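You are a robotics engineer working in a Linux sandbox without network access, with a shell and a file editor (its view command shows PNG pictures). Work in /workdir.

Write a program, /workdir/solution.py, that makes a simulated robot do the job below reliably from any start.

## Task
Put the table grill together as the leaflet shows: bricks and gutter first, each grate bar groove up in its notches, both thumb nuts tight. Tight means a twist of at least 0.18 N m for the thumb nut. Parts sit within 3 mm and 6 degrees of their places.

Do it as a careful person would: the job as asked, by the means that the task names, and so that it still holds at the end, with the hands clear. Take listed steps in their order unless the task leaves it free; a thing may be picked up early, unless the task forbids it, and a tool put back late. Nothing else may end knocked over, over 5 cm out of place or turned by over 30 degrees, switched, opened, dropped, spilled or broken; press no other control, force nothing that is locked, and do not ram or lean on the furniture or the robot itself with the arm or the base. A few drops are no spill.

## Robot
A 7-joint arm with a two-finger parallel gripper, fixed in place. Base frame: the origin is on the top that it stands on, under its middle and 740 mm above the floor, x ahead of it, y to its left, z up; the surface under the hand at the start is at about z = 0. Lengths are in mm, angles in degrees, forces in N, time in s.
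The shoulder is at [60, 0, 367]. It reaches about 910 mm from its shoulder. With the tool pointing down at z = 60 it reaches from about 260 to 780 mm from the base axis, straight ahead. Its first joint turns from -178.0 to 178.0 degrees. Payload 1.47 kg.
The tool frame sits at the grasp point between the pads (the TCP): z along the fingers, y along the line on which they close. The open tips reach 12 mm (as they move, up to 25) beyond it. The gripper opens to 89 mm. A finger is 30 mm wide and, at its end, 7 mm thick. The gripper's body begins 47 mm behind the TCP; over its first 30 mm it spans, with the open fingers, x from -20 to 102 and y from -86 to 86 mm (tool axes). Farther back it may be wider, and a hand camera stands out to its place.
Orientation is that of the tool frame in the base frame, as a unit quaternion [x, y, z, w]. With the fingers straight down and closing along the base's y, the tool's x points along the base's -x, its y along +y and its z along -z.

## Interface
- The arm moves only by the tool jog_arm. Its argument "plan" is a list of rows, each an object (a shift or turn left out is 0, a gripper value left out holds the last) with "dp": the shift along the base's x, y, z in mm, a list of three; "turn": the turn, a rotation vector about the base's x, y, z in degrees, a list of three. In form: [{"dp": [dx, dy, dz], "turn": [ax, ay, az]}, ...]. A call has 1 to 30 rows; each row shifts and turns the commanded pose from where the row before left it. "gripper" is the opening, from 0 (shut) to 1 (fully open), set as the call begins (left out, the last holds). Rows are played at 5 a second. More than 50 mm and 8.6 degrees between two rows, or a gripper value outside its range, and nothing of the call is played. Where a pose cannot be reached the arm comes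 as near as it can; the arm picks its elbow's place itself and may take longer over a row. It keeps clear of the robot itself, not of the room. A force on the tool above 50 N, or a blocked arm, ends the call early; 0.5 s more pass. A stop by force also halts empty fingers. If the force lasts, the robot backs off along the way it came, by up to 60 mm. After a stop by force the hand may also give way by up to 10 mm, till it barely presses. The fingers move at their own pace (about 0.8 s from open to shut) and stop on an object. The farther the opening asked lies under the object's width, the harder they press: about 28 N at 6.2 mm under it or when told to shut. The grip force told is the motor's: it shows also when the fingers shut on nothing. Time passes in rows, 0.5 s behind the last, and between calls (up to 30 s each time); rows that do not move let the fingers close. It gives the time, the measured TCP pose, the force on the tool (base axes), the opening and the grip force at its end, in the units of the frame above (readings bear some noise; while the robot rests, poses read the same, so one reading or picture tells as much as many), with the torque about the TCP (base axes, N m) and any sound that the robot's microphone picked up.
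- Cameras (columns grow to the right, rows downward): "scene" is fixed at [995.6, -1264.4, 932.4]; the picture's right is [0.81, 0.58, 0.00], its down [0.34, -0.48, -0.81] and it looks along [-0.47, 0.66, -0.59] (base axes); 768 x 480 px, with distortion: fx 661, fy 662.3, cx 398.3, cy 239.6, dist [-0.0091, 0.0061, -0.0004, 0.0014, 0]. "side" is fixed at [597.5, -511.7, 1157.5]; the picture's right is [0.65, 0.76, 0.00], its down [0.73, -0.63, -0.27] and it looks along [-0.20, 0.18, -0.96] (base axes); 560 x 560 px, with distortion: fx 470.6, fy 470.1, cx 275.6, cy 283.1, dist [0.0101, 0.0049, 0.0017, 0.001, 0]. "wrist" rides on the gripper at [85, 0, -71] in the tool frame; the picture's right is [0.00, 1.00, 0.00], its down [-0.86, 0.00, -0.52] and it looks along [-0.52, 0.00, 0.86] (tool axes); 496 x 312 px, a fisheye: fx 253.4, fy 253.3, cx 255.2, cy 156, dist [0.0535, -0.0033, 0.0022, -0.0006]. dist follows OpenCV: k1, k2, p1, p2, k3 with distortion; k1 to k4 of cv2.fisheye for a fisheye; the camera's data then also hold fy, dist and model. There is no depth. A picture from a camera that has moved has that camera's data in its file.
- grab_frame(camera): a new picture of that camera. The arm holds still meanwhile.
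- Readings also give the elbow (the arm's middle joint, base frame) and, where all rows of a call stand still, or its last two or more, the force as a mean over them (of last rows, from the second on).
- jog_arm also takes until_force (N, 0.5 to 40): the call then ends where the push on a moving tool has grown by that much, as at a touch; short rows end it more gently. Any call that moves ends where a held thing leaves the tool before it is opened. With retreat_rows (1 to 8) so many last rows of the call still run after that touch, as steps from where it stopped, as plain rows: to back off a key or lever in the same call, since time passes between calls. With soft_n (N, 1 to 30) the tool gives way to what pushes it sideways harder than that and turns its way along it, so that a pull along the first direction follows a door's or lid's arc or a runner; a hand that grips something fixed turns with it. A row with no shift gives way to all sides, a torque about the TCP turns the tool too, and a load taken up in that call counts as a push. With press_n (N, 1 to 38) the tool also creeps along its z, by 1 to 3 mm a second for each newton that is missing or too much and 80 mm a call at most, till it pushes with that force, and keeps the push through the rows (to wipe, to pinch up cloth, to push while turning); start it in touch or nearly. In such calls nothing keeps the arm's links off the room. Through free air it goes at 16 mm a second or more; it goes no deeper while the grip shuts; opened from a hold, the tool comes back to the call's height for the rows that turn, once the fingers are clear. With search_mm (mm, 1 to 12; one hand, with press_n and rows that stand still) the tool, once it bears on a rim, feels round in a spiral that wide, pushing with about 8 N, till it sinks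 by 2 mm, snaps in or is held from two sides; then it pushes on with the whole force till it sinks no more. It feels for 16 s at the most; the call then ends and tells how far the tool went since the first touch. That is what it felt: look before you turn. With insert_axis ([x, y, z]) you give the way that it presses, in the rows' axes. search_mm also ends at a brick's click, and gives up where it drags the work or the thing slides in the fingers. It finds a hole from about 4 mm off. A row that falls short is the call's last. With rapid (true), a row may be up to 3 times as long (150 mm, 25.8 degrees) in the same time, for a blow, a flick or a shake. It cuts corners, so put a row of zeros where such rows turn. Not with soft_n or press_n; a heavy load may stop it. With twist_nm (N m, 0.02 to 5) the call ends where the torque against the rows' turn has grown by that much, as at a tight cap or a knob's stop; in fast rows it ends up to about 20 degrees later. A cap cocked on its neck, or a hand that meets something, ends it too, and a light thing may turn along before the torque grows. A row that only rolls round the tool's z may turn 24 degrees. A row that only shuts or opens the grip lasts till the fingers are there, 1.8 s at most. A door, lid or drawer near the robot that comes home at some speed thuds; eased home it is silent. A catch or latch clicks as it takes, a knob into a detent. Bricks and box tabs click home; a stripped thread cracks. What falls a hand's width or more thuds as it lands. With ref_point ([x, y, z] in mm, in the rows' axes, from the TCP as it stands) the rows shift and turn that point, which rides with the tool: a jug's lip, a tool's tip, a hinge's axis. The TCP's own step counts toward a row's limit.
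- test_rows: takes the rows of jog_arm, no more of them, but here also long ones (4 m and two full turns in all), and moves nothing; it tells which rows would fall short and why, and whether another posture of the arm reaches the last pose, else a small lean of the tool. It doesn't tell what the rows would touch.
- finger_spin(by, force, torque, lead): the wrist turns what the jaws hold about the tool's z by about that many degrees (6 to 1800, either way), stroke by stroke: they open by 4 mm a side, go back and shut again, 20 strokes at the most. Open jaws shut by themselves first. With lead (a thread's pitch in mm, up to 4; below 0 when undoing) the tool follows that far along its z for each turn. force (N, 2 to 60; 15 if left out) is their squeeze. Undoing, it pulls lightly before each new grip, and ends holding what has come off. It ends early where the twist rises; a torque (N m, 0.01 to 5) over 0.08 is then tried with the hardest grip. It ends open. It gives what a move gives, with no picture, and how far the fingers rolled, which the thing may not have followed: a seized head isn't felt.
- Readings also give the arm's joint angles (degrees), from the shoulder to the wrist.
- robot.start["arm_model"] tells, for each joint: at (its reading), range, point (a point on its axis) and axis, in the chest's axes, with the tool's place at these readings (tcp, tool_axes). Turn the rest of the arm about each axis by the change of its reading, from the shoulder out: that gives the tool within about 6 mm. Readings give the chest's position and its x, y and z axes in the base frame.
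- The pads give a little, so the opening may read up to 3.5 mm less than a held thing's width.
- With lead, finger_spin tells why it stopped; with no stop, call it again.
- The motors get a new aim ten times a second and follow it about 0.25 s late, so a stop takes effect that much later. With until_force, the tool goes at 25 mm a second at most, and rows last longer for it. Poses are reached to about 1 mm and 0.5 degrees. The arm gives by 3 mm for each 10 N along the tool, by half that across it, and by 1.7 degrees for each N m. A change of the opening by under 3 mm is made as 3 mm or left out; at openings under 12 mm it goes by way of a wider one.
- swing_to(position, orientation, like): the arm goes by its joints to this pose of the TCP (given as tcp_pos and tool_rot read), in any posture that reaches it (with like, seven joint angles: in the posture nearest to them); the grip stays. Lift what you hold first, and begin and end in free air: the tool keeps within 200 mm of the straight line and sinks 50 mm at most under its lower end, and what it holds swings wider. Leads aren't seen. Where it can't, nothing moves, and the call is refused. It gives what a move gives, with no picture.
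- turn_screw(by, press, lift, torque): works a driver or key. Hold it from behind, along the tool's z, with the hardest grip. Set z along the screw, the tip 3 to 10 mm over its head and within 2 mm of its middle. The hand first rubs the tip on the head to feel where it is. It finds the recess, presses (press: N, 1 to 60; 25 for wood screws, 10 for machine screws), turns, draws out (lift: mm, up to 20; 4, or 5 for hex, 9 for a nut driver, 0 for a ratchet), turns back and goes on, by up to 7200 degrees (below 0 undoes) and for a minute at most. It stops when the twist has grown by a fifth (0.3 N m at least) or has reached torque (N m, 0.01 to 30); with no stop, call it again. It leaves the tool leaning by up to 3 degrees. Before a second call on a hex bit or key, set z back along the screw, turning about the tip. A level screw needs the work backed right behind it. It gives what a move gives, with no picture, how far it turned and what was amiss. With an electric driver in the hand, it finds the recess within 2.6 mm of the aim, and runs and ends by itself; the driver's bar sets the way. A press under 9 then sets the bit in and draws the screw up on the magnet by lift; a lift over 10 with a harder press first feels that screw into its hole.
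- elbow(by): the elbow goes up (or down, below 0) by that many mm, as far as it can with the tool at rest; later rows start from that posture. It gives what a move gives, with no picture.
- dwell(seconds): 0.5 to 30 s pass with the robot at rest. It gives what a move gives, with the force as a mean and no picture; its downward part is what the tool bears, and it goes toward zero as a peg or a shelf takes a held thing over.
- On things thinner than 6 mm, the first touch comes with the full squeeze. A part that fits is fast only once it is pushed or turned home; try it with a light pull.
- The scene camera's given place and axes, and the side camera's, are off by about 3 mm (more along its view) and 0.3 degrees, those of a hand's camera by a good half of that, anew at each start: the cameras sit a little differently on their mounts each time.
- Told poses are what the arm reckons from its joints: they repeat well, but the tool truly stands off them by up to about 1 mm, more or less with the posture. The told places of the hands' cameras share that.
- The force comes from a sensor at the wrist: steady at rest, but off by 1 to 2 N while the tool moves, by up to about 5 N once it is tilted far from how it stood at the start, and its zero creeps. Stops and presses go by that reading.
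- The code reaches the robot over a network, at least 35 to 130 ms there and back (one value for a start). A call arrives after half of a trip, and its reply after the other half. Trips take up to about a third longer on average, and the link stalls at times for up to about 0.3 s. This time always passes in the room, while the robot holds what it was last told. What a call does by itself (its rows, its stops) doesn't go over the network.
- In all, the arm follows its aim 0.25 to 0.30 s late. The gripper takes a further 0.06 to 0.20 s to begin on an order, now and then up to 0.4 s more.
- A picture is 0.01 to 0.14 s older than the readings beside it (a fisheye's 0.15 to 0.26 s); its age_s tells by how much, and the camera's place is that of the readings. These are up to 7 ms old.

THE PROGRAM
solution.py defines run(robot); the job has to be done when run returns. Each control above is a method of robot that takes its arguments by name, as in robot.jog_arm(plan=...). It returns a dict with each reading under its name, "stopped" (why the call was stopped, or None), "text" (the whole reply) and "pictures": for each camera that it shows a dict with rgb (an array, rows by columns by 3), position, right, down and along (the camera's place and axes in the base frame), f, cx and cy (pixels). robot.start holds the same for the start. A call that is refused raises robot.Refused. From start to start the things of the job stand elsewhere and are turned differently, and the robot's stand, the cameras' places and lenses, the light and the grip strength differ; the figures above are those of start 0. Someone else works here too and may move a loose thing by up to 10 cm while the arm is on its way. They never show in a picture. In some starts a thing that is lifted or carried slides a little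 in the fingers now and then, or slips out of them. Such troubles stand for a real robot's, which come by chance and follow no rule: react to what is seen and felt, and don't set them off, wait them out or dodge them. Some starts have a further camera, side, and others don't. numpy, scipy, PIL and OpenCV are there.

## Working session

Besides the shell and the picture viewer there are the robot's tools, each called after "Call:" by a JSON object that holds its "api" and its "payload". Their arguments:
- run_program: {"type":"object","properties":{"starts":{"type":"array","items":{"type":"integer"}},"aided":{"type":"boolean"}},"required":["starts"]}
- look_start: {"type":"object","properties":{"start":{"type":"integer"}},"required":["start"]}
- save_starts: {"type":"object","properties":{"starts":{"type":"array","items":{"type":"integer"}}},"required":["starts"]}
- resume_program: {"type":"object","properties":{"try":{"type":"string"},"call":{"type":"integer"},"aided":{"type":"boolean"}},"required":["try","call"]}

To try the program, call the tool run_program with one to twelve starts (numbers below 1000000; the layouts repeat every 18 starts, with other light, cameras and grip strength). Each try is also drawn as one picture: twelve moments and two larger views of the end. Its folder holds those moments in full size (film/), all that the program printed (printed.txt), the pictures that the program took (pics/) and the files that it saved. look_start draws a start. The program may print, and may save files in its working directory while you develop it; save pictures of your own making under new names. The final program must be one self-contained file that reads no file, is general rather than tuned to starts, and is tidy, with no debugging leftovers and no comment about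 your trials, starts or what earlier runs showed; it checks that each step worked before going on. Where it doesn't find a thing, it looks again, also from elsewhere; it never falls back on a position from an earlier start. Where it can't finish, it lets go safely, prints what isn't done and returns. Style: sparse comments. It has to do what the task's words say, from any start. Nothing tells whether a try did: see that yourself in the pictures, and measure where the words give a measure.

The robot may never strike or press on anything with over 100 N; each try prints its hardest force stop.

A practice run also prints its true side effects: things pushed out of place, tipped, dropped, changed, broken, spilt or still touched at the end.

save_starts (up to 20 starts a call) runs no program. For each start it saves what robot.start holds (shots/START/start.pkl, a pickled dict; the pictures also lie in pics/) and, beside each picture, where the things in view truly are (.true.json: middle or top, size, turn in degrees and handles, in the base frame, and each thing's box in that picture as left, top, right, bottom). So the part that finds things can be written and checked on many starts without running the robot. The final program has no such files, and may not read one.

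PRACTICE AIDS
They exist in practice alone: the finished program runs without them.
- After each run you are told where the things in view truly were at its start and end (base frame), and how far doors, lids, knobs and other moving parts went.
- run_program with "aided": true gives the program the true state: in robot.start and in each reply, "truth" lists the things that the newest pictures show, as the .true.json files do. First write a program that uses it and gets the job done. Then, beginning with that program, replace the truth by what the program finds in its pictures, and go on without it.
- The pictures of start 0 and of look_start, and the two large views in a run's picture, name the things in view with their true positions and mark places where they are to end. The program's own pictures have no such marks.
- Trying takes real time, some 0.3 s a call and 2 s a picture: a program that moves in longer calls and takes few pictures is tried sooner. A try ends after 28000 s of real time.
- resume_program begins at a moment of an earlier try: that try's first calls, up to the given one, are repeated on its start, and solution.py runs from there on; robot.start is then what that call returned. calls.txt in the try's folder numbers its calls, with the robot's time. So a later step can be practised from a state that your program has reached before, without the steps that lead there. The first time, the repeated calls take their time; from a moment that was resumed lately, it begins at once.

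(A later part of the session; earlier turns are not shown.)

```bash
cd /workdir; cat src/b_models.py
```

```text
FULL_OPENING = 88.8
STRAIGHTEST_ELBOW = 35
CAMERA_PLACE = (85, 0, -71)


def tips(opening):
    """How far the finger tips stand beyond the TCP."""
    return np.sqrt(55 ** 2 - (opening / 2 - 9) ** 2) - 29.9


@functools.cache
def hand(opening):
    y, z = opening / 2, tips(opening)
    fingers = cuboids((-15.5, 15.5, y, y + 7, z - 38, z), (-8.5, 8.5, y, y + 13.5, z - 38, z - 8),
                      (-15, 15, y + 1, y + 18, z - 53, z - 38), (-14.5, 14.5, y / 2, y + 33, z - 68, z - 50),
                      (-7, 7, y + 26, y + 53, z - 90, z - 62), (-24, 33, -53, 53, -110, -47), mirror="y")
    rest = cuboids((-58, -30, -18, 18, -122, -80), (66, 114, -16, 16, -102, -64), (-40, 66, -45, 45, -180, -100))
    return Shape(np.vstack([fingers, rest]), core=fingers + (-1.5, 1.5))


def firebox():
    """x runs from ear to ear and y toward the back wall; the origin is on the table."""
    body = cuboids((126.3, 130, -85, 85, 26, 78), (126.3, 130, -85, -69, 78, 100), (126.3, 130, -61, 21, 78, 100),
                   (126.3, 130, 29, 85, 78, 100), (-126.3, 126.3, 81, 85, 26, 100), (-126.3, 126.3, -85, -81, 26, 74),
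                   (-126.3, 126.3, -81, 81, 26, 29.5), (130, 178, -50, 50, 73, 76),
                   (-120.5, 120.5, 28.2, 30.7, 29.5, 35), (-120.5, 120.5, -30.7, -28.2, 29.5, 35),
                   (38.3, 40.9, -28.2, 28.2, 29.5, 35), (118, 120.5, -28.2, 28.2, 29.5, 35),
                   (100, 124, -132.8, -85, 43, 46), (121.2, 124, -130, -101.8, 46, 58),
                   (100, 124, -132.8, -130, 46, 58), (100, 124, -101.8, -99, 46, 58),
                   (96.5, 111.2, 90, 92.5, 62, 96), (111.2, 114.4, 85, 92.5, 62, 99.5), mirror="x")
    pegs = cuboids((161, 167, -3, 3, 76, 116), (161.5, 166.5, 32.5, 37.5, 76, 89), mirror="xy")
    return Shape(np.vstack([body, pegs]), outline(body, 4))


def rail():
    teeth = [(x - 6, x + 6, -3, 3, 20, 29) for x in (0, 30, 60, 90)]
    solid = cuboids((-125, 125, -3, 3, 0, 14), (-135, 135, -3, 3, 14, 20), (114, 135, -3, 3, 20, 29), *teeth,
                    mirror="x")
    return Shape(solid, outline(solid))


def block(length, width, height):
    solid = cuboids((-length / 2, length / 2, -width / 2, width / 2, 0, height))
    return Shape(solid, outline(solid))


def handle():
    shape = block(110, 24, 24)
    shape.edges = np.vstack([shape.edges] + [circle(x, 24, 3.65, 10) for x in (-35, 0, 35)])
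    return shape


def nut():
    solid = cuboids((-13, 13, -5, 5, 0, 16), (-5, 5, -13, 13, 0, 16), (-10.5, 10.5, -10.5, 10.5, 0, 16))
    return Shape(solid, np.vstack([circle(0, 16, 13, 32), circle(0, 16, 3.5, 12)]), core=cuboids((0, 0, 0, 0, 0, 0)))


def gutter():
    solid = cuboids((-120, 120, -13, 13, 0, 1.5), (-120, 120, 10.5, 13, 0, 22), (117.5, 120, -13, 13, 0, 22),
                    mirror="xy")
    hull = block(240, 26, 22)
    return Shape(solid, hull.edges, core=hull.solid)


def shield():
    solid = cuboids((-110, 110, -1.5, 1.5, 0, 80), (-110, 110, -4, 4, 80, 88))
    caps = np.vstack([circle(x, 85, 4, 24) for x in (-106, 106)])
    rim = [line((-106, y, 85), (106, y, 85)) for y in (-4, 4)] + [caps[np.abs(caps[:, 0]) > 107.5]]
    return Shape(solid, np.vstack(rim), core=cuboids((-109, 109, -1.5, 1.5, 0, 80), (-107, 107, -3, 3, 80, 85)))


def bar():
    solid = cuboids((-95, 95, -8, 8, 0, 16), (-41, 41, -3, 3, -5, 0))
    core = cuboids((-95, 95, -8, 8, 0, 8), (-95, 95, 7, 8, 8, 16), mirror="y")
    edges = outline(solid[:1])
    grooves = [line((x, 0, 9), (x, y, 16), 1.5) for x in (-95, 95) for y in (-6.2, 6.2)]
    return Shape(solid, np.vstack([edges[(edges[:, 4] == 0) | (edges[:, 2] == 0)], *grooves]), core)


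def ramp(value, low, high):
    return np.clip((value - low) / (high - low), 0, 1)


def creamy(red, green, blue):
    return ramp((green - blue) / (green + blue), 0.02, 0.06)


def golden(red, green, blue):
    return ramp((green - blue) / (green + blue), 0.1, 0.2)


def reddish(red, green, blue):
    return ramp((red - green) / (red + green), 0.02, 0.07) * ramp((red - blue) / (red + blue), 0, 0.04)


def dark(red, green, blue):
    return 1 - blue / 255


def silvery(red, green, blue):
    return ramp(np.abs((red - blue) / (red + blue) + 0.02), 0.11, 0.05) * ramp(red, 40, 200)


class Grip:
    """Where the shut finger tips meet on a part. `pose` is the tool's to the part, `held` the part's to the tool.

    A grip with a `lie` is given in that frame, and is meant for a part that has fallen.
    """

    def __init__(self, width, spare, tip, yaw=0, pitch=0, roll=0, cost=0, lie=None):
        base, aside = np.eye(4) if lie is None else lie, 1.5 * np.sign(tip[1]) * (yaw == 0)
        self.pose = base @ frame(y=aside) @ downward(*tip, yaw, pitch, roll) @ frame(z=-tips(width))
        self.held = frame(z=tips(width)) @ inv(base @ downward(*tip, yaw, pitch))
        self.width, self.opening, self.release = width, min(round(width + spare, 1), 88), width + min(spare, 7)
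        self.cost, self.lie = cost, lie


def tugs(width, places, sides=(0,)):
    return [Grip(width, 10, (x, y, 4 + 15.5 * np.sin(np.radians(pitch))), pitch=pitch, cost=pitch / 10 + abs(x) / 40)
            for x in places for y in sides for pitch in (0, 30, 60)]


def teeth_grips():
    """Grips by which a leaning or flat rail can be taken up and held upright."""
    grips = [Grip(72, 10, (0, 0, 21.4), yaw, lie=np.eye(4)) for yaw in (90, -90)]
    for yaw, pitch in itertools.product((90, -90), (25, 32, 40)):
        angle = np.radians(pitch)
        y, z = 15.5 * np.cos(angle) - 2, 20.7 + 5 * np.tan(angle) - 15.5 * np.sin(angle)
        grips.append(Grip(72, 8, (0, y * np.sign(yaw), z), yaw, -pitch, lie=np.eye(4)))
    return grips


@dataclass(eq=False)
class Kind:
    """A sort of part. Its frame is at the middle of its underside, with x along its length."""

    name: str
    shape: Shape
    levels: tuple  # heights of the edges to search for
    colour: Callable
    merit: float  # what the search's score and the share of matching edges have to reach together
    rest: float  # height at which it waits
    seats: list  # poses in the firebox's frame
    entry: float  # it can catch from this far above its seat
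    slack: float  # and is past all catches at this height
    grips: list
    tugs: list = ()  # grips for drawing it out from under something
    turns: tuple = (0, 180)
    hollows: range = ()  # places along its length where its top is hollow
    marks: np.ndarray = None  # edges that tell which side is up
    blanks: np.ndarray = None  # lines beside those that show no edge
    rescues: list = ()  # grips by which it goes from a fall straight to its seat
    reversible: bool = False

    @property
    def size(self):
        return self.shape.bounds[0, :, 1] * (2, 2, 1)

    def middle(self, pose):
        return apply(pose, (0, 0, self.size[2] / 2))

    def rolled(self, pose, angle):
        return pose @ frame(z=self.size[2] / 2, roll=angle) @ frame(z=-self.size[2] / 2)

    def lies(self):
        """For each way to lay it down, the frame at the middle of what is then its underside, and its size there."""
        turns, (low, high) = Rotation.create_group("O").as_matrix().round(), self.shape.bounds[0].T
        return [(rigid((low + high) / 2, turn) @ frame(z=-size[2] / 2), size)
                for turn, size in zip(turns, (high - low) @ np.abs(turns))]

    def fetching_grips(self):
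        grips = []
        for lie, (length, width, height) in self.lies:
            leans = ((0, 0), (20, 0), (40, 0), (0, -20), (0, 20))
            for share, (pitch, roll), (depth, spare) in itertools.product((0, -0.15, 0.15, -0.3, 0.3), leans,
                                                                          ((14, 16), (14, 10), (9, 10))):
                z = max(height - depth, 1.2) + 15.5 * np.sin(np.radians(pitch))
                cost = abs(share) * length / 10 + (pitch + 3 * abs(roll)) / 20 + (30 - depth - spare) / 4
                if width < 78:
                    grips.append(Grip(width, spare + abs(roll) * depth / 30, (share * length, 0, z), 0, pitch, roll,
                                      cost + (width > length), lie))
        return grips

    def tipping_grips(self):
        """Grips that hold it both lying and stood on its end."""
        return [Grip(width, spare, (min(12, length / 2 - 13), 0, max(13, height - 6)), 0, 50, 0, (22 - spare) / 5, lie)
                for lie, (length, width, height) in self.lies if width < 78 and length > 1.5 * height
                for spare in (22, 12)]


@dataclass(eq=False)
class Part:
    kind: Kind
    pose: np.ndarray
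    seat: np.ndarray = None
    held: np.ndarray = None


FIREBOX = firebox()
FIREBOX_TOP = FIREBOX.showing(FIREBOX.edges[FIREBOX.edges[:, 2] > 40])
ROBOT_FOOT = Shape(cuboids((-140, 139, -128, 140, 71, 103)))
RAIL_RACK = Shape(cuboids((-88, 88, -25, 25, -6, 14)))
BAR_RACK = Shape(cuboids((50, 70, -30, 30, -12, 0), mirror="x"))

BRICK = Kind("firebrick", block(74, 54, 22), (22,), creamy, 1.9, 0,
             [frame(x, 0, 29.5) for x in (0, -79.4, 79.4)], 5.5, 2.8,
             [Grip(54, spare, (0, 0, height), cost=(12 - spare + height - 10) / 4)
              for spare in (12, 7) for height in (10, 14.5)], tugs(54, (0, -20, -35, 20, 35)), reversible=True)
GUTTER = Kind("fat gutter", gutter(), (22,), silvery, 1.8, 0, [frame(0, -116, 46)], 12, 6,
              [Grip(2.5, 10, (0, side * 11.75, 9), roll=roll, cost=abs(roll) / 3)
               for side in (-1, 1) for roll in (0, -5, 5)], tugs(2.5, (-45, -90, 45, 90), (-11.75, 11.75)),
              hollows=range(-104, 105, 8),
              marks=np.vstack([line((-117, y, z), (117, y, z)) for y in (-10.3, 10.3) for z in (1.7, 22)]))
RAIL = Kind("notched rail", rail(), (29, 20), golden, 1.35, 6, [frame(0, y, 64) for y in (-65, 25)], 22, 6,
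            [Grip(72, 8, (0, 0, 21.4), yaw=90)], rescues=teeth_grips())
BAR = Kind("grate bar", bar(), (16,), silvery, 1.6, 12, [frame(x, -20, 84, 90) for x in range(-105, 106, 30)], 9, 2.5,
           [Grip(16, 10, (0, 0, z), pitch=pitch, cost=pitch / 5) for z, pitch in ((8.5, 0), (10, 15), (12.5, 30))],
           hollows=range(-87, 88, 6),
           marks=np.vstack([line((-38, y, -5), (38, y, -5)) for y in (-3, 3)]),
           blanks=np.vstack([line((x, y, -5), (1.8 * x, y, -5)) for x in (-46, 46) for y in (-3, 3)]))
SHIELD = Kind("wind shield", shield(), (85,), silvery, 1.85, 6, [frame(0, 87.5, 65)], 35, 6,
              [Grip(8, 14, (x, 0, 70), cost=abs(x) / 4) for x in (0, -30, 30)],
              rescues=[Grip(8, 20, (x, 0, 70), cost=abs(x) / 4, lie=np.eye(4)) for x in (0, -30, 30)])
HANDLE = Kind("handle", handle(), (24,), reddish, 1.9, 0, [frame(x, 0, 76, 90) for x in (-163.5, 163.5)], 40, 6,
              [Grip(24, spare, (0, 0, 9), cost=(14 - spare) / 4) for spare in (14, 7)], tugs(24, (0, -25, -45, 25, 45)),
              hollows=range(-35, 36, 35), reversible=True)
NUT = Kind("thumb nut", nut(), (16,), creamy, 2.1, 0, [frame(x, 0, 100) for x in (-163.5, 163.5)], 16, 9,
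           [Grip(25.5, spare, (0, 0, 4), cost=(13 - spare) / 4) for spare in (13, 8)], tugs(25.5, (-8, 0, 8)),
           tuple(range(0, 360, 30)), reversible=True)
LEAFLET_ORDER = (BRICK, GUTTER, RAIL, BAR, SHIELD, HANDLE, NUT)
```

```bash
cd /workdir; cat src/c_arm.py
```

```text
class Arm:
    """The robot's motions. `pose` is where the tool is, `aim` where it was sent, `holding` the width of what it holds."""

    def __init__(self, robot):
        self.robot = robot
        self.model = {key: np.array(value) for key, value in robot.start["arm_model"].items()}
        self.chest = np.array(robot.start["chest position"])
        self.holding = None
        self.read(robot.start)
        self.aim = self.pose

    def read(self, reply):
        self.pose = rigid(reply["tcp_pos"], Rotation.from_quat(reply["tool_rot"]).as_matrix())
        self.width = reply["gripper_width"]
        self.force = np.array(reply["ft_force"])
        self.torque = np.array(reply["wrist_torque"])
        self.joints = np.array(reply["joint angles"])
        self.stopped = reply["stopped"] or ""
        if self.stopped:
            self.aim = self.pose
        if self.holding and ("left the tool" in self.stopped or self.width < self.holding / 2):
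            self.holding = None
            raise Lost("a part slipped out of the fingers")

    def forward(self, joints):
        """Tool pose and Jacobian (per radian) at these joint angles."""
        model, chain, axes, points = self.model, frame(*self.chest), [], []
        for axis, point, turn in zip(model["axis"], model["point"], np.radians(joints - model["at"])):
            axes.append(chain[:3, :3] @ axis)
            points.append(apply(chain, point))
            rotation = cv2.Rodrigues(axis * turn)[0]
            chain = chain @ rigid(point - rotation @ point, rotation)
        pose = chain @ rigid(model["tcp"], model["tool_axes"].T)
        return pose, np.c_[np.cross(axes, pose[:3, 3] - points), axes].T

    def posture(self, pose):
        """Joint angles, elbow up and well inside their ranges, that reach the pose; else None."""
        bearing = np.degrees(np.arctan2(pose[1, 3], pose[0, 3] - self.model["point"][0, 0]))
        joints = np.array([bearing, 15, 0, 115, 0, 50, wrap(bearing - heading(pose))])
        low, high = (self.model["range"] + (2, -2)).T
        low[3] = STRAIGHTEST_ELBOW
        weight = np.array([1, 1, 1, 200, 200, 200])
        for _ in range(30):
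            reached, jacobian = self.forward(joints)
            error = difference(reached, pose)
            if np.abs(error).max() < 0.2:
                return joints
            error[3:] = np.radians(error[3:])
            system = np.vstack([jacobian * weight[:, None], np.diag([5, 5, 60, 5, 15, 5, 5])])
            step = np.degrees(np.linalg.lstsq(system, np.r_[error * weight, np.zeros(7)], rcond=None)[0])
            joints = np.clip(joints + step * min(1, 25 / np.abs(step).max()), low, high)
        return None

    def swing(self, pose):
        joints = self.posture(pose)
        if joints is None:
            raise Trouble("a pose is out of reach")
        self.aim = pose
        self.read(self.robot.swing_to(position=pose[:3, 3].tolist(), like=joints.tolist(),
                                      orientation=Rotation.from_matrix(pose[:3, :3]).as_quat().tolist()))
        if self.stopped:
            raise Trouble(f"the arm was stopped on its way: {self.stopped}")

    def move(self, pose, step=30.0, **options):
        """Goes straight to the pose. False if the move was stopped short."""
        start, change, self.aim = self.aim, difference(self.aim, pose), pose
        count = int(np.ceil(max(norm(change[:3]) / step, norm(change[3:]) / 6, 1)))
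        rows = [{"dp": (change[:3] / count).tolist(), "turn": (change[3:] / count).tolist()}] * count
        for first in range(0, count, 30):
            self.read(self.robot.jog_arm(plan=rows[first:first + 30], **options))
            if "row's line" in self.stopped:
                done = np.clip(difference(start, self.pose)[:3] @ change[:3] / (change[:3] @ change[:3] + 1e-6), 0, 1)
                self.aim = rigid(start[:3, 3] + done * change[:3], from_vector(done * change)[:3, :3] @ start[:3, :3])
            if self.stopped:
                return False
        return True

    def move_to_height(self, height, step=30.0, **options):
        return self.move(raised(self.aim, height - self.aim[2, 3]), step, **options)

    def wait(self, rows=2, **options):
        self.read(self.robot.jog_arm(plan=[{"dp": [0, 0, 0]}] * rows, **options))

    def grip(self, opening):
        self.holding = None
        self.wait(3, gripper=min(1.0, opening / FULL_OPENING))

    def picture(self):
        return self.robot.grab_frame(camera="wrist")["pictures"]["wrist"]
```

```bash
cd /workdir; cat src/d_vision.py src/d_wfallen.py
```

```text
class View:
    """A wrist picture. `camera` is the camera's pose, with the mount's correction."""

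    def __init__(self, picture, tool, opening, correction):
        self.tool, self.hand = tool, hand(round(opening))
        self.image = (255 * (picture["rgb"] / 255) ** 0.7).astype(np.float32)
        self.focus, self.middle = np.array([picture["f"], picture["fy"]]), np.array([picture["cx"], picture["cy"]])
        self.bend = np.r_[picture["dist"][::-1], 1]
        axes = Rotation.from_matrix(np.c_[picture["right"], picture["down"], picture["along"]]).as_matrix()
        self.told = rigid(apply(tool, CAMERA_PLACE), axes)
        self.camera = self.told @ correction

    def project(self, points):
        local = apply(inv(self.camera), points)
        radius = np.hypot(local[..., :1], local[..., 1:2]) + 1e-9
        angle = np.arctan2(radius, local[..., 2:])
        return local[..., :2] / radius * angle * np.polyval(self.bend, angle ** 2) * self.focus + self.middle

    def sample(self, image, pixels, method=cv2.INTER_LINEAR):
        return cv2.remap(image, pixels.astype(np.float32), None, method)

    def shows(self, points, things):
        """Which points lie in the picture, with neither the hand nor these (shape, pose) before them."""
        pixels = self.project(points)
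        seen = ((pixels > 4) & (pixels < np.array(self.image.shape[1::-1]) - 5)).all(1)
        for shape, pose in [(self.hand, self.tool), *things]:
            local, eye = apply(inv(pose), points), apply(inv(pose), self.camera[:3, 3])
            near = np.flatnonzero(seen & blocked(local, eye, shape.bounds + (-2, 2)))
            seen[near] = ~blocked(local[near], eye, shape.core)
        return seen

    def clear(self):
        """The part of the picture that the fingers leave free."""
        mask = np.ones(self.image.shape[:2], np.float32)
        for box in self.hand.core:
            corners = self.project(apply(self.tool, list(itertools.product(*box))))
            cv2.fillConvexPoly(mask, cv2.convexHull(corners.round().astype(np.int32)), 0)
        return mask

    def traces(self, shape, pose, things, reach):
        """The visible edge points of a shape and how the picture changes across them."""
        points, along = apply(pose, shape.edges[:, :3]), shape.edges[:, 3:] @ pose[:3, :3].T
        pixels = self.project(points)
        tangent = self.project(points + along) - pixels
        length = norm(tangent, axis=1)
        seen = self.shows(points, [(shape, pose), *things]) & (length * norm(points - self.camera[:3, 3], axis=1) > 90)
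        if seen.sum() < 6:
            return None
        points, pixels, tangent = points[seen], pixels[seen], tangent[seen] / length[seen, None]
        normal = tangent[:, ::-1] * (-1, 1)
        offsets = np.arange(-reach - 1, reach + 1.1, 0.25)
        across = pixels[:, None] + offsets[:, None] * normal[:, None]
        profile = sum(self.sample(self.image, across + k * tangent[:, None], cv2.INTER_CUBIC) for k in (-1.2, 0, 1.2))
        slope = (profile[:, 4:] - profile[:, :-4]) / 3
        gain = np.stack([((self.project(points + step) - pixels) * normal).sum(1) for step in np.eye(3) / 10], 1) * 10
        return Traces(points, gain, offsets[2:-2], slope)


@dataclass
class Traces:
    points: np.ndarray
    gain: np.ndarray
    offsets: np.ndarray
    slope: np.ndarray

    @classmethod
    def joined(cls, several):
        if several := [each for each in several if each]:
            points, gain, slope = map(np.concatenate, zip(*((each.points, each.gain, each.slope) for each in several)))
            return cls(points, gain, several[0].offsets, slope)
        return None

    def jacobian(self, pose):
        """Pixels across each edge for each mm and degree along the axes of the pose."""
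        gain, points = self.gain @ pose[:3, :3], apply(inv(pose), self.points)
        return np.c_[gain, np.radians(np.cross(points, gain))]

    def nearest(self, reach):
        """Offset and weight of the best edge near each point. Bright areas spread a little in pictures."""
        strength, rows = norm(self.slope, axis=2), np.arange(len(self.slope))
        inner, offsets = strength[:, 1:-1], self.offsets[1:-1]
        merit = inner * (inner >= strength[:, :-2]) * (inner > strength[:, 2:]) * np.exp(-0.5 * (offsets / reach) ** 2)
        best = merit.argmax(1) + 1
        before, peak, after = (strength[rows, best + k] for k in (-1, 0, 1))
        offset = self.offsets[best] + 0.125 * (before - after) / np.minimum(before - 2 * peak + after, -1e-6)
        offset += 0.3 * np.sign(self.slope[rows, best].sum(1))
        return offset, (merit.max(1) > 0) * (peak > 7) * np.minimum(peak / 25, 1) ** 2


def refine(views, shape, pose, spread, things=(), axes=np.eye(4), credit=0):
    """Fits a shape's pose to the edges in the views.

    `spread` tells how far it may shift and turn along `axes`, which are given in the shape's own frame.
    Returns the pose and the share of its edges that the picture shows: of the long ones or the ends, whichever is less.
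    """
    change, prior = np.zeros(6), np.diag(1 / (np.array(spread) + 1e-4) ** 2)
    for reach in (3, 2.5, 2, 1.5, 1.2, 1.2):
        moved = pose @ axes @ from_vector(change)
        traces = Traces.joined(view.traces(shape, moved @ inv(axes), things, reach) for view in views)
        if not traces:
            return pose, credit / (credit + 1)
        jacobian, (offset, weight) = traces.jacobian(moved), traces.nearest(reach)
        step = np.zeros(6)
        for _ in range(3):
            trust = weight / (1 + ((offset - jacobian @ step) / (0.4 * reach)) ** 2)
            step = np.linalg.solve(jacobian.T * trust @ jacobian + prior, jacobian.T @ (trust * offset) - prior @ change)
        change += step
    matched = (weight > 0.2) & (np.abs(offset - jacobian @ step) < 1)
    telling = np.abs(traces.jacobian(moved @ inv(axes))[:, :2])
    share = min((matched @ telling + credit) / (telling.sum(0) + credit + 1))
    return pose @ axes @ from_vector(change) @ inv(axes), share


def slide(view, shape, pose, things, reach=60):
    """The pose, shifted along its length to where the view shows the shape's long top edges begin and end."""
    half, side = shape.bounds[0, :2, 1]
    top = shape.edges[:, 2].max()
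    ridges = np.vstack([line((-half - reach, y, top), (half + reach, y, top), 1) for y in (-side, side)])
    traces = view.traces(shape.showing(ridges), pose, things, 1)
    if not traces:
        return pose
    x, strength = apply(inv(pose), traces.points)[:, 0], np.minimum(norm(traces.slope, axis=2).max(1) / 40, 1)
    shifts = np.arange(-reach, reach + 1)
    covered = np.abs(x - shifts[:, None]) < half
    usual = np.median(strength[covered[reach]]) if covered[reach].any() else 1
    return pose @ frame(shifts[np.argmax(covered @ (strength - usual / 2) - np.abs(shifts) / 100)])


def fit(view, kind, pose, things):
    """The pose of a part that lies about here, and the share of its edges that the view shows."""
    pose, share = refine([view], kind.shape, pose, (4, 4, 0, 0, 0, 0 if kind is NUT else 3), things)
    if kind in (BAR, SHIELD, GUTTER):
        pose, share = refine([view], kind.shape, slide(view, kind.shape, pose, things), (1.5, 1, 0, 0, 0, 1), things)
    return pose, share


def calibrate(views, shape, pose):
    """Fits the correction of the camera's mount along with the pose of a shape that lies on the table."""
    spread = np.r_[10, 10, 0.3, 0.05, 0.05, 5, 2.5, 2.5, 2.5, 0.2, 0.2, 0.2]
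    change, prior = np.zeros(12), np.diag(1 / spread ** 2)
    for reach in (5, 4, 3, 3, 2.5, 2, 1.5, 1.2, 1.2, 1.2):
        moved, rows = pose @ from_vector(change[:6]), []
        for view in views:
            view.camera = view.told @ from_vector(change[6:])
            traces = view.traces(shape, moved, (), reach)
            if traces:
                rows.append(np.c_[traces.jacobian(moved), -traces.jacobian(view.camera), *traces.nearest(reach)])
        jacobian, offset, weight = np.split(np.vstack(rows), (12, 13), axis=1)
        weighted = jacobian * weight / (1 + (offset / (0.4 * reach)) ** 2)
        change += np.linalg.solve(weighted.T @ jacobian + prior, weighted.T @ offset[:, 0] - prior @ change)
    return from_vector(change[6:]), pose @ from_vector(change[:6])


CELL = 2.0


def features(image, seen, colour):
    """Two layers of edge direction and one of the colour's match."""
    image = cv2.GaussianBlur(image, None, 1)
    dx, dy = (cv2.Sobel(image, -1, *order) / 8 for order in ((1, 0), (0, 1)))
    cos, sin, energy = (dy * dy - dx * dx).sum(2), -2 * (dx * dy).sum(2), (dx * dx + dy * dy).sum(2)
    layers = np.dstack([cos / (energy + 30), sin / (energy + 30), colour(*cv2.split(image + 1))])
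    layers *= cv2.erode(seen, np.ones((7, 7)))[..., None]
    return cv2.GaussianBlur(layers.astype(np.float32), None, 1)


def plan_view(view, centre, height, cells, colour):
    """The picture's features as a map of a level plane."""
    steps = np.arange(-2 * cells[0], 2 * cells[0] + 1) * CELL / 2, np.arange(-2 * cells[1], 2 * cells[1] + 1) * CELL / 2
    x, y = np.meshgrid(*steps)
    pixels = view.project(np.dstack([x + centre[0], y + centre[1], np.full_like(x, height)]))
    return features(view.sample(view.image, pixels), view.sample(view.clear, pixels), colour)[::2, ::2]


def stencil(shape, height, yaw, cells, tinted):
    """What plan_view shows of a shape's edges at one height, and of its top."""
    def mark(points, layer, values):
        spots = (apply(frame(yaw=yaw), points)[:, :2] / CELL + cells).round().astype(int)
        np.add.at(layers[..., layer], (spots[:, 1], spots[:, 0]), values)

    layers = np.zeros((2 * cells[1] + 1, 2 * cells[0] + 1, 3), np.float32)
    edges = shape.edges[(np.abs(shape.edges[:, 2] - height) < 3) & (shape.edges[:, 5] == 0)]
    twice = 2 * (np.arctan2(edges[:, 4], edges[:, 3]) + np.radians(yaw))
    lengthwise = np.abs(edges[:, 3]) > 0.7
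    weights = np.where(lengthwise, lengthwise.sum(), (~lengthwise).sum()) ** -0.6
    mark(edges[:, :3], 0, np.cos(twice) * weights / weights.sum())
    mark(edges[:, :3], 1, np.sin(twice) * weights / weights.sum())
    if tinted:
        inside, around = shape.cover
        mark(inside, 2, 1 / len(inside))
        mark(around, 2, -1 / len(around))
    return layers


def search(view, shape, heights, colour, least, guess, reach, swing):
    """Scores and level poses within reach (mm) and swing (degrees) of a guess where the view shows the shape, best first."""
    radius = norm(np.abs(shape.bounds[0, :2]).max(1))
    turns = int(swing * np.radians(radius) / (1.5 * CELL) + 0.5)
    yaws = heading(guess) + (np.linspace(-swing, swing, 2 * turns + 1) if turns else np.zeros(1))
    corners = np.vstack([apply(frame(yaw=yaw), shape.corners) for yaw in yaws])
    cells = (corners.max(0)[:2] / CELL).astype(int) + 8
    margin = (np.broadcast_to(reach, 2) / CELL).astype(int)
    scores = 0
    for index, height in enumerate(heights):
        plan = plan_view(view, guess[:2, 3], guess[2, 3] + height, cells + margin, colour)
        scores += np.array([cv2.matchTemplate(plan, stencil(shape, height, yaw, cells, index == 0), cv2.TM_CCORR)
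                            for yaw in yaws]) / len(heights)
    best, found = scores.max(0), []
    x, y = np.meshgrid(*(np.arange(-count, count + 1) * CELL for count in margin))
    spots = np.dstack([x, y, 0 * x]) + guess[:3, 3]
    while len(found) < 12 and best.max() > least:
        row, column = np.unravel_index(best.argmax(), best.shape)
        pose = frame(*spots[row, column], yaws[scores[:, row, column].argmax()])
        found.append((best.max(), pose))
        best[(np.abs(apply(inv(pose), spots)[..., :2]) < np.diff(shape.bounds[0, :2]).T - 1).all(2)] = -1
    return found


CORNERS = np.array(list(itertools.product((-1, 1), repeat=3)))
EDGES = np.array([pair for pair in itertools.combinations(range(8), 2) if pair[0] ^ pair[1] in (1, 2, 4)])


class Overview:
    """A view's features cast on a level plane, without the edges that the known things explain."""

    HEIGHT, CELLS = 40, np.array([190, 190])

    def __init__(self, view, centre, kind, things):
        self.eye, self.centre, self.half = view.camera[:3, 3], centre, kind.size / 2
        self.layers = plan_view(view, centre, self.HEIGHT, self.CELLS, kind.colour)
        self.layers[..., 2] -= cv2.GaussianBlur(self.layers[..., 2], None, self.half[1:].max() * 2 / CELL)
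        known = np.zeros_like(self.layers)
        for shape, pose in things:
            if shape.edges is not None:
                points = apply(pose, shape.edges[:, :3])
                seen = view.shows(points, things)
                starts, ends = (self.cast(points + k * shape.edges[:, 3:] @ pose[:3, :3].T)[seen] for k in (-1.5, 1.5))
                for start, end in zip(starts, ends):
                    twice = complex(np.exp(2j * np.arctan2(*(end - start)[::-1])))
                    cv2.line(known, start.round().astype(int), end.round().astype(int), (twice.real, twice.imag, 0), 3)
        self.layers -= known * np.maximum((known * self.layers).sum(2, keepdims=True), 0)

    def cast(self, points):
        rays = points - self.eye
        spots = self.eye[:2] + rays[..., :2] * (self.HEIGHT - self.eye[2]) / np.minimum(rays[..., 2:], -20)
        return ((spots - self.centre) / CELL + self.CELLS).astype(np.float32)

    def along(self, starts, ends, count):
        """The mean features along lines."""
        shares = ((np.arange(count) + 0.5) / count).astype(np.float32)
        return sum(cv2.remap(self.layers, starts + share * (ends - starts), None, cv2.INTER_LINEAR)
                   for share in shares) / count

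    def support(self, poses):
        """How well the view shows the part's bounding box with its middle at each of these poses."""
        turns, middles = poses[:, :3, :3], poses[:, None, :3, 3]
        corners = self.cast(CORNERS * self.half @ turns.transpose(0, 2, 1) + middles)
        eye, faces = (self.eye - middles) @ turns, CORNERS[EDGES].sum(1) / 2
        seen = (eye * faces > self.half).any(2)
        score = 0
        for edges, count, weight in ((faces[:, 0] == 0, 8, 0.6), (faces[:, 0] != 0, 2, 0.4)):
            starts, ends = corners[:, EDGES[edges, 0]], corners[:, EDGES[edges, 1]]
            cos, sin, _ = self.along(starts, ends, count).transpose(2, 0, 1)
            x, y = (ends - starts).transpose(2, 0, 1)
            length = np.hypot(x, y) * seen[:, edges] + 1e-3
            match = (cos * (x * x - y * y) + 2 * sin * x * y) / (x * x + y * y + 1)
            score += weight * (match * length).sum(1) / length.sum(1)
        inner = (corners + corners.reshape(-1, 2, 4, 2).mean(2).repeat(4, 1)) / 2
        return score + 0.7 * self.along(inner[:, :4], inner[:, 4:], 5)[..., 2].mean(1)


def scatter(kind, spot, count, random):
    """Random poses of the middle of a part that has fallen here."""
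    half = kind.size / 2
    chance = np.array([np.exp(-size[2] / 25) for _, size in kind.lies])
    lies = np.array([lie[:3, :3].T for lie, _ in kind.lies])[random.choice(len(chance), count, p=chance / chance.sum())]
    leaning = random.random(count) < 0.6
    angles = np.c_[random.uniform(-180, 180, count), random.normal(0, 18, (count, 2)) * leaning[:, None]]
    turns = Rotation.from_euler("ZYX", angles, degrees=True).as_matrix() @ lies
    heights = np.abs(turns[:, 2]) @ half + 100 * random.random(count) ** 2
    return rigid(np.c_[spot + random.normal(0, 55, (count, 2)), heights], turns)


def discover(views, kind, spot, things):
    """Scores and poses, in any attitude, where the views show a part that has fallen about this spot; best first."""
    def support(poses):
        scores = sum(overview.support(poses) for overview in overviews) / len(overviews)
        bottoms = poses[:, 2, 3] - np.abs(poses[:, 2, :3]) @ half
        return scores + np.minimum(bottoms + 1, 0) / 20

    def leaders(poses, scores, count):
        """The best poses that differ from one another."""
        order = np.argsort(-scores)
        axes = poses[order, :3, 0] * np.sign(poses[order, :1, 0])
        cells = np.c_[poses[order, :3, 3] / 12, axes * half[0] / 12].round()
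        chosen = order[np.sort(np.unique(cells, axis=0, return_index=True)[1])[:count]]
        return poses[chosen], scores[chosen]

    overviews = [Overview(view, spot, kind, things) for view in views]
    random, half = np.random.default_rng(0), kind.size / 2
    spread = np.r_[half[0] / 8 + 2, 4, 4, np.degrees(4 / half[1:].max()), np.full(2, np.degrees(6 / half[0]))]
    batches = (scatter(kind, spot, 20000, random) for _ in range(10))
    poses, scores = map(np.concatenate, zip(*(leaders(batch, support(batch), 100) for batch in batches)))
    for count in (1000, 500, 300, 200, 150, 100, 60, 40, 30, 20, 20, 20):
        poses, _ = leaders(poses, scores, count)
        tries = 12000 // len(poses)
        steps = random.normal(size=(len(poses), tries, 6)) * spread * np.linspace(0, 1.2, tries)[:, None]
        tried = poses[:, None] @ from_vector(steps.reshape(-1, 6)).reshape(-1, tries, 4, 4)
        scores = support(tried.reshape(-1, 4, 4)).reshape(-1, tries)
        poses, scores = tried[np.arange(len(tried)), scores.argmax(1)], scores.max(1)
    poses, scores = leaders(poses, scores, 10)
    return list(zip(scores, poses @ frame(z=-half[2])))


def contrast(views, shape, pose, edges, things):
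    """How clearly the views show these edges of the shape, from 0 to 1; None if they are hidden."""
    traces = Traces.joined(view.traces(shape.showing(edges), pose, things, 1.2) for view in views)
    if traces and len(traces.points) > len(edges) / 3:
        offset, weight = traces.nearest(1.2)
        return np.mean(np.sqrt(weight) * np.exp(-offset ** 2))
    return None


def hollowness(views, kind, pose, things):
    """Above 0 if the views show the part's top darker in its hollows than at both rims; below 0 if it is flat."""
    _, width, height = kind.size
    y, x = np.meshgrid(np.linspace(-1, 1, 21) * (width / 2 + 1), kind.hollows)
    points, dips = apply(pose, np.dstack([x, y, np.full_like(x, height)])), []
    for view in views:
        _, aside, above = apply(inv(pose), view.camera[:3, 3])
        if above > abs(aside):
            grey = view.sample(view.image, view.project(points)).sum(2)[view.shows(points[:, 10], things)] + 30
            dips.extend(np.minimum(grey[:, :6].max(1), grey[:, -6:].max(1)) / grey[:, 5:-5].min(1) - 1)
    return np.clip(10 * np.percentile(dips, 40) - 0.9, -0.5, 0.5) if dips else 0


def snap(views, kind, pose, things):
    """Fits a fallen part by its upper edges, as its sides may mirror the table. Returns the pose and its contrast."""
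    middle, lever = frame(z=kind.size[2] / 2), np.maximum(kind.size[[1, 0, 0]] / 2, 15)
    edges = kind.shape.edges[(kind.shape.edges[:, :3] - middle[:3, 3])[:, 1:] @ pose[2, 1:3] > -3.5]
    pose, _ = refine(views, kind.shape.showing(edges), pose, np.r_[4, 3, 3, np.degrees(3 / lever)], things, middle)
    depth = -apply(pose @ middle, CORNERS * kind.size / 2)[:, 2].min()
    return pose, (contrast(views, kind.shape, pose, edges, things) or 0) - max(depth - 2, 0) / 20


def settle(views, kind, guesses, things):
    """The pose of a fallen part that fits best from these guesses, rolled as its marks tell, and its contrast."""
    def merit(pose, fit):
        marks, blanks = (None if edges is None else contrast(views, kind.shape, pose, edges, things)
                         for edges in (kind.marks, kind.blanks))
        fit += 0.15 if marks is None else marks - (0.4 if blanks is None else blanks)
        return fit + (hollowness(views, kind, pose, things) if kind.hollows else 0)

    starts = (kind.rolled(guess, angle) for guess in guesses for angle in range(0, 360, 30))
    best, _ = max((snap(views, kind, start, things) for start in starts), key=lambda fit: fit[1])
    rolls = sorted((kind.rolled(best, angle) for angle in range(0, 360, 90)), key=tilt)
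    fits = [snap(views, kind, pose, things) for pose in rolls[:2 if kind.reversible else 4]]
    return max(fits, key=lambda fit: merit(*fit))
```

```bash
cd /workdir; sed -n 1,300p src/e_job.py
```

```text
CARRY_HEIGHT = 155
ATTEMPTS = 10
FIRST_LOOKS = ((290, -330, 0), (420, -120, 0), (250, -520, -90))
# Camera places (x and y from the firebox, yaw, pitch) and what tends to lie there.
LOOKOUTS = (
    ((260, -90, 0, 20), (BRICK, NUT)),
    ((260, 190, 0, 20), (NUT, HANDLE, BRICK)),
    ((175, 290, 0, 10), (RAIL, GUTTER, SHIELD, HANDLE)),
    ((80, 390, 90, 10), (RAIL, GUTTER, SHIELD, HANDLE)),
    ((80, -320, -90, 20), (BAR,)),
)
FURTHER_LOOKOUTS = ((260, 290, 0, 20), (130, 350, 90, 10), (150, 230, 0, 10), (170, 0, 0, 10), (260, -120, 0, 20),
                    (170, -300, -90, 20), (0, -340, -90, 20))
# Places before the firebox, in its frame, where a fallen part can be laid down.
BENCH = [frame(x, y, 0, yaw) for x in range(-155, 206, 45) for y in (-170, -205, -240) for yaw in range(0, 360, 30)]
NUDGES = [shift(0.55 * np.sqrt(k + 1), 137.5 * k) for k in range(1, 19)]
SAG = 4.5  # how far a part may slide down in the fingers


class Workplace:
    """What is known of the things on the table, and the looks that tell it."""

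    def __init__(self, robot):
        self.arm = Arm(robot)
        self.correction = np.eye(4)
        self.box = None
        self.area = None
        self.parts, self.racks, self.misses = [], [], []

    def things(self, *but, box=None):
        """The known (shape, pose) on the table."""
        box = self.box if box is None else box
        parts = [(part.kind.shape, part.pose if part.seat is None else box @ part.seat)
                 for part in self.parts if part not in but]
        return [(FIREBOX, box), *parts, (ROBOT_FOOT, np.eye(4))]

    def loose(self, kind):
        return [part for part in self.parts if part.kind is kind and part.seat is None]

    def vacant(self, kind):
        return [seat for seat in kind.seats if not any(part.seat is seat for part in self.parts)]

    def missing(self, kind):
        return len(kind.seats) - sum(part.kind is kind for part in self.parts)

    def missed(self, pose):
        """How often a grasp has failed on a part in this pose."""
        return sum(norm(miss[:3, 3] - pose[:3, 3]) < 4 for miss, _ in self.misses)

    def clearance(self, shape, pose, part, limit=5):
        """How near a shape comes to things other than the part, up to the limit."""
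        near = [thing for thing in self.things(part) + self.racks if norm(thing[1][:2, 3] - pose[:2, 3]) < 350]
        return min([gap(shape, pose, *thing, limit) for thing in near], default=limit)

    def inset(self, shape, pose):
        """How far a shape lies within the area of the job's things."""
        points = apply(pose, shape.corners)[:, :2]
        return min((points - self.area[:, 0]).min(), (self.area[:, 1] - points).min())

    def overhang(self, tool, opening):
        """The cost of reaching out beyond the job's things, where furniture may stand."""
        points = apply(tool, hand(opening).skin[::8])
        return max(0, (self.area[:, 0] - points[:, :2]).max() - 50, (points[:, :2] - self.area[:, 1]).max() - 40) / 5

    def aloft(self, tool, rise=0.0):
        """The tool's pose, raised: clear of the robot's foot, and leaning in from the table's end."""
        x, y, z = tool[:3, 3]
        lean = frame(roll=np.clip((y - self.box[1, 3] - 290) / 4.3, 0, 20))
        return rigid((max(x, 305) if abs(y) < 190 else x, y, z + rise), (lean @ tool)[:3, :3])

    def look(self, pose=None):
        if pose is not None:
            self.arm.swing(pose)
        self.arm.wait()
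        return View(self.arm.picture(), self.arm.pose, self.arm.width, self.correction)

    def viewpoint(self, camera, target):
        """A pose of the tool that has the camera in this place and the target in the picture, if there is one."""
        for turn in sorted(range(-150, 181, 30), key=abs):
            yaw = heading(self.arm.aim) + turn
            ahead, _, up = apply(frame(yaw=-yaw), target - camera)
            pitch = 20 + np.degrees(np.arctan2(ahead, -up))
            tool = downward(*camera, yaw, pitch) @ inv(frame(*CAMERA_PLACE))
            if (-5 < pitch < 45 and np.allclose(self.aloft(tool), tool) and self.overhang(tool, 12) < 2
                    and self.arm.posture(tool) is not None):
                return tool
        return None

    def look_around(self, kind, pose):
        """Views from up to three sides of a part that may lie about here."""
        middle, views = kind.middle(pose), []
        height = max(300, apply(pose, kind.shape.corners)[:, 2].max() + 150)
        self.arm.grip(12)
        for across in (-115, 115, 0, -190, 190, -55, 55, -250, 250):
            cameras = (apply(frame(*middle[:2], height, heading(pose)), (along, across, 0)) for along in (0, -90, 90))
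            tools = (self.viewpoint(camera, middle) for camera in cameras)
            if len(views) < 3 and (tool := next((tool for tool in tools if tool is not None), None)) is not None:
                views.append(self.look(tool))
        return views

    def find_firebox(self):
        for swing, (x, y, yaw) in itertools.product((30, 180), FIRST_LOOKS):
            view = self.look(downward(x, y, 250, yaw))
            for _, pose in search(view, FIREBOX, (100, 76, 35), dark, 0.25, frame(x, y, 0, 90), 120, swing)[:1]:
                turned = [downward(*(pose[:2, 3] + 35 * np.array(corner)), 250, yaw)
                          for corner, yaw in (((1, -1), 90), ((1, 1), -90), ((1, 0), 180))]
                views = [view] + [self.look(tool) for tool in turned]
                correction, self.box = calibrate(views, FIREBOX, pose)
                if all(refine([each], FIREBOX, self.box, (1, 1, 0, 0, 0, 0.5))[1] > 0.5 for each in views):
                    self.correction = correction
                    return
        raise Trouble("the firebox was not found")

    def fit_firebox(self, view, guess, spread):
        return refine([view], FIREBOX_TOP, guess, (spread, spread, 0, 0, 0, spread / 2), self.things(box=guess)[1:])

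    def refind_firebox(self, part):
        """Looks at the whole firebox, with the part in hand, in case that it has been moved."""
        for ahead in (0, 70, -50):
            view = self.look(downward(*self.box[:2, 3], 270, heading(self.arm.aim)) @ frame(ahead))
            part.pose = view.tool @ part.held
            guesses = [guess for reach, swing in ((20, 8), (110, 25))
                       for _, guess in search(view, FIREBOX_TOP, (100, 76), dark, 0, self.box, reach, swing)[:1]]
            pose, share = max((self.fit_firebox(view, guess, 4) for guess in (self.box, *guesses)), key=lambda fit: fit[1])
            if share > 0.5:
                self.box = pose if norm(difference(self.box, pose)) > 2 else self.box
                return
        raise Trouble("the firebox is not where it was")

    def detect(self, view, kind, guess, reach, swing, things, allowance=0.0):
        """The level poses about the guess, clear of the things, where the view shows a part of the kind; best first."""
        swing, least = 0 if kind is NUT else swing, kind.merit - allowance
        candidates, found = [], []
        for score, pose in search(view, kind.shape, kind.levels, kind.colour, least - 1, guess, reach, swing):
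            if any(gap(kind.shape, pose, *thing) < -3 for thing in things):
                continue
            pose, share = fit(view, kind, pose, things)
            if score + share > least and share > 0.5 - allowance and self.missed(pose) < 3:
                candidates.append((score + share, pose))
        for _, pose in sorted(candidates, key=lambda candidate: -candidate[0]):
            if all(gap(kind.shape, pose, *thing) > -1 for thing in things + [(kind.shape, other) for other in found]):
                found.append(pose)
        return found

    def survey(self, *kinds):
        further = [(place, LEAFLET_ORDER) for place in FURTHER_LOOKOUTS]
        for (x, y, yaw, pitch), likely in (*LOOKOUTS, *further):
            wanted = [kind for kind in likely if kind in kinds and self.missing(kind)]
            camera = downward(*(self.box[:2, 3] + (x, y)), 305, yaw, pitch)
            tool = camera @ inv(frame(*CAMERA_PLACE))
            if not wanted or self.arm.posture(tool) is None:
                continue
            view = self.look(tool)
            for kind in wanted:
                guess = frame(*apply(camera, (-150, 0, 250))[:2], kind.rest, 90 * (kind is BAR))
                swing = 90 if kind in (BRICK, HANDLE) or likely is LEAFLET_ORDER else 30
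                found = self.detect(view, kind, guess, 230, swing, self.things())
                self.parts += [Part(kind, pose) for pose in found[:self.missing(kind)]]

    def sight(self, part):
        """Looks for a fallen part about its pose, in any attitude. False if it isn't seen."""
        kind, things = part.kind, self.things(part)
        views = self.look_around(kind, part.pose)
        if len(views) < 2:
            return False
        found = [(score, pose) for score, pose in discover(views, kind, kind.middle(part.pose)[:2], things)
                 if all(gap(kind.shape, pose, *thing) > -5 for thing in things)]
        if not found:
            return False
        pose, clarity = settle(views, kind, [pose for _, pose in found[:2]], things)
        if found[0][0] + clarity < 1.05:
            return False
        part.pose = pose
        return True

    def locate(self, part):
        """Finds a fallen part, searching ever farther around. False if it isn't found."""
        kind, last = part.kind, part.pose
        for step in (np.eye(4), *(shift(length, bearing) for length in (130, 260) for bearing in range(0, 360, 60))):
            part.pose = guess = step @ last
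            if self.inset(NUT.shape, guess) > -40 or guess is last:
                if self.sight(part) and (norm(kind.middle(part.pose)[:2] - kind.middle(guess)[:2]) < 25
                                         and abs(part.pose[:3, 0] @ guess[:3, 0]) > 0.9 or self.sight(part)):
                    return True
        return False

    def prepare(self):
        self.find_firebox()
        self.survey(*LEAFLET_ORDER)
        self.racks = [(rack, part.pose) for kind, rack in ((RAIL, RAIL_RACK), (SHIELD, RAIL_RACK), (BAR, BAR_RACK))
                      for part in self.loose(kind)]
        points = np.vstack([apply(pose, shape.skin) for shape, pose in self.things()[:-1]])
        self.area = np.c_[points.min(0), points.max(0)][:2]


@dataclass
class Plan:
    """How to move a part: by which grip, from which of its equal poses, and to which pose in the firebox's frame."""

    grip: Grip
    take: np.ndarray
    goal: np.ndarray


class Planner(Workplace):
    """Chooses grips and poses that keep the hand clear of things."""

    def above(self, tool, kind, pose):
        """The tool's pose for carrying a part over this pose."""
        heights = apply(pose, kind.shape.corners)[:, 2]
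        return self.aloft(tool, max(CARRY_HEIGHT - heights.min(), heights.max() + 75 - tool[2, 3]))

    def vantage(self, tool, kind, pose):
        """The tool's pose, moved on until the camera stands beyond the near end of the part."""
        beyond = apply(inv(tool) @ pose, kind.shape.corners)[:, 0].max() + 5 - CAMERA_PLACE[0]
        further = tool @ frame(max(beyond, 0))
        return tool if self.arm.posture(further) is None else further

    def posture_above(self, tool, kind, pose):
        """The arm's posture above this pose of the tool; None unless both are in reach."""
        return None if self.arm.posture(tool) is None else self.arm.posture(self.above(tool, kind, pose))

    def room(self, tool, opening, part):
        """The cost of having the hand here, by how near it comes to things."""
        if tilt(tool) < 113 or hand(opening).bottom(tool) < 0.3:
            return np.inf
        least = self.clearance(hand(opening), tool, part)
        return 5 - least + 4 * max(0, 1.5 - least) + self.overhang(tool, opening)

    def blindness(self, tool):
        """The cost of placing with the camera turned away from the firebox's middle."""
        return norm(apply(inv(self.box) @ tool, CAMERA_PLACE)[:2] * (1, 0.5)) / 100

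    def takes(self, part, pose, grips, turns):
        """The costs, grips and equal poses for taking the part from a pose, best first."""
        options = []
        for grip, yaw in itertools.product(grips, turns):
            take = pose @ frame(yaw=yaw)
            tool = take @ grip.pose
            failures = sum(norm(difference(tool, miss)) < 10 for _, miss in self.misses if grip.lie is not None)
            options.append((grip.cost + self.room(tool, grip.opening, part) + 8 * failures, grip, take))
        return sorted(options, key=lambda option: option[0])

    def can_take(self, part, pose, grips):
        return any(cost < 14 and self.posture_above(take @ grip.pose, part.kind, take) is not None
                   for cost, grip, take in self.takes(part, pose, grips, part.kind.turns))

    def plan(self, part, grips, turns, goals, limit=np.inf, suits=lambda pose: True):
        """The cheapest way to bring the part to one of the goals for its grip, if any is cheaper than the limit."""
        @functools.cache
        def gives(grip):
            tools = [(self.box @ goal @ inv(grip.held), goal) for goal in goals(grip)]
            options = [(self.room(tool, grip.release, part) + self.blindness(tool), tool, goal) for tool, goal in tools]
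            return sorted(options, key=lambda option: option[0])

        def travel(start, end):
            way = (self.arm.forward(joints)[0] for joints in np.linspace(start, end, 7)[1:-1])
            return abs(end[6] - start[6]) / 200 + max(self.overhang(tool, 40) for tool in way) / 2

        best = None
        for cost, grip, take in self.takes(part, part.pose, grips, turns):
            if cost >= limit or (start := self.posture_above(take @ grip.pose, part.kind, take)) is None:
                continue
            cost += travel(self.arm.joints, start)
            for more, tool, goal in gives(grip):
                if cost + more >= limit or (end := self.posture_above(tool, part.kind, self.box @ goal)) is None:
                    continue
                more += travel(start, end)
                if cost + more < limit and suits(self.box @ goal):
                    limit, best = cost + more, Plan(grip, take, goal)
        return best

    def plan_seating(self, part, seat, grips, turns, limit=np.inf):
        goals = [seat @ frame(yaw=yaw) for yaw in part.kind.turns]
        return self.plan(part, grips, turns, lambda grip: goals, limit)

    def plan_transfer(self, part, grips, stance, later):
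        """A way to rest the part on the bench, with a grip's lie in this stance, so that `later` grips can take it."""
        @functools.cache
        def places(lie):
            resting = stance @ inv(np.frombuffer(lie).reshape(4, 4))
            goals = (spot @ raised(resting, -shape.bottom(resting)) for spot in BENCH)
            return [goal for goal in goals if self.inset(shape, self.box @ goal) > -10
                    and all(self.clearance(shape, raised(self.box @ goal, z), part, 13) > 12 for z in (0, 30, 60))]

        shape = part.kind.shape
        return self.plan(part, grips, part.kind.turns if part.kind is NUT else (0,),
                         lambda grip: places(grip.lie.tobytes()), 30, lambda pose: self.can_take(part, pose, later))

    def is_free(self, part, pose):
        """Whether the part could be gripped and lifted straight up from this pose."""
        kind = part.kind
        return (all(self.clearance(kind.shape, raised(pose, height), part) > 4 for height in range(15, 120, 15))
                and any(self.clearance(hand(grip.opening), pose @ frame(yaw=yaw) @ grip.pose, part) > 1.5
                        for grip in kind.grips for yaw in kind.turns))

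    def plan_tug(self, part):
        """The grip, the tool's pose and the shift by which a part can be drawn free, if there are any."""
```

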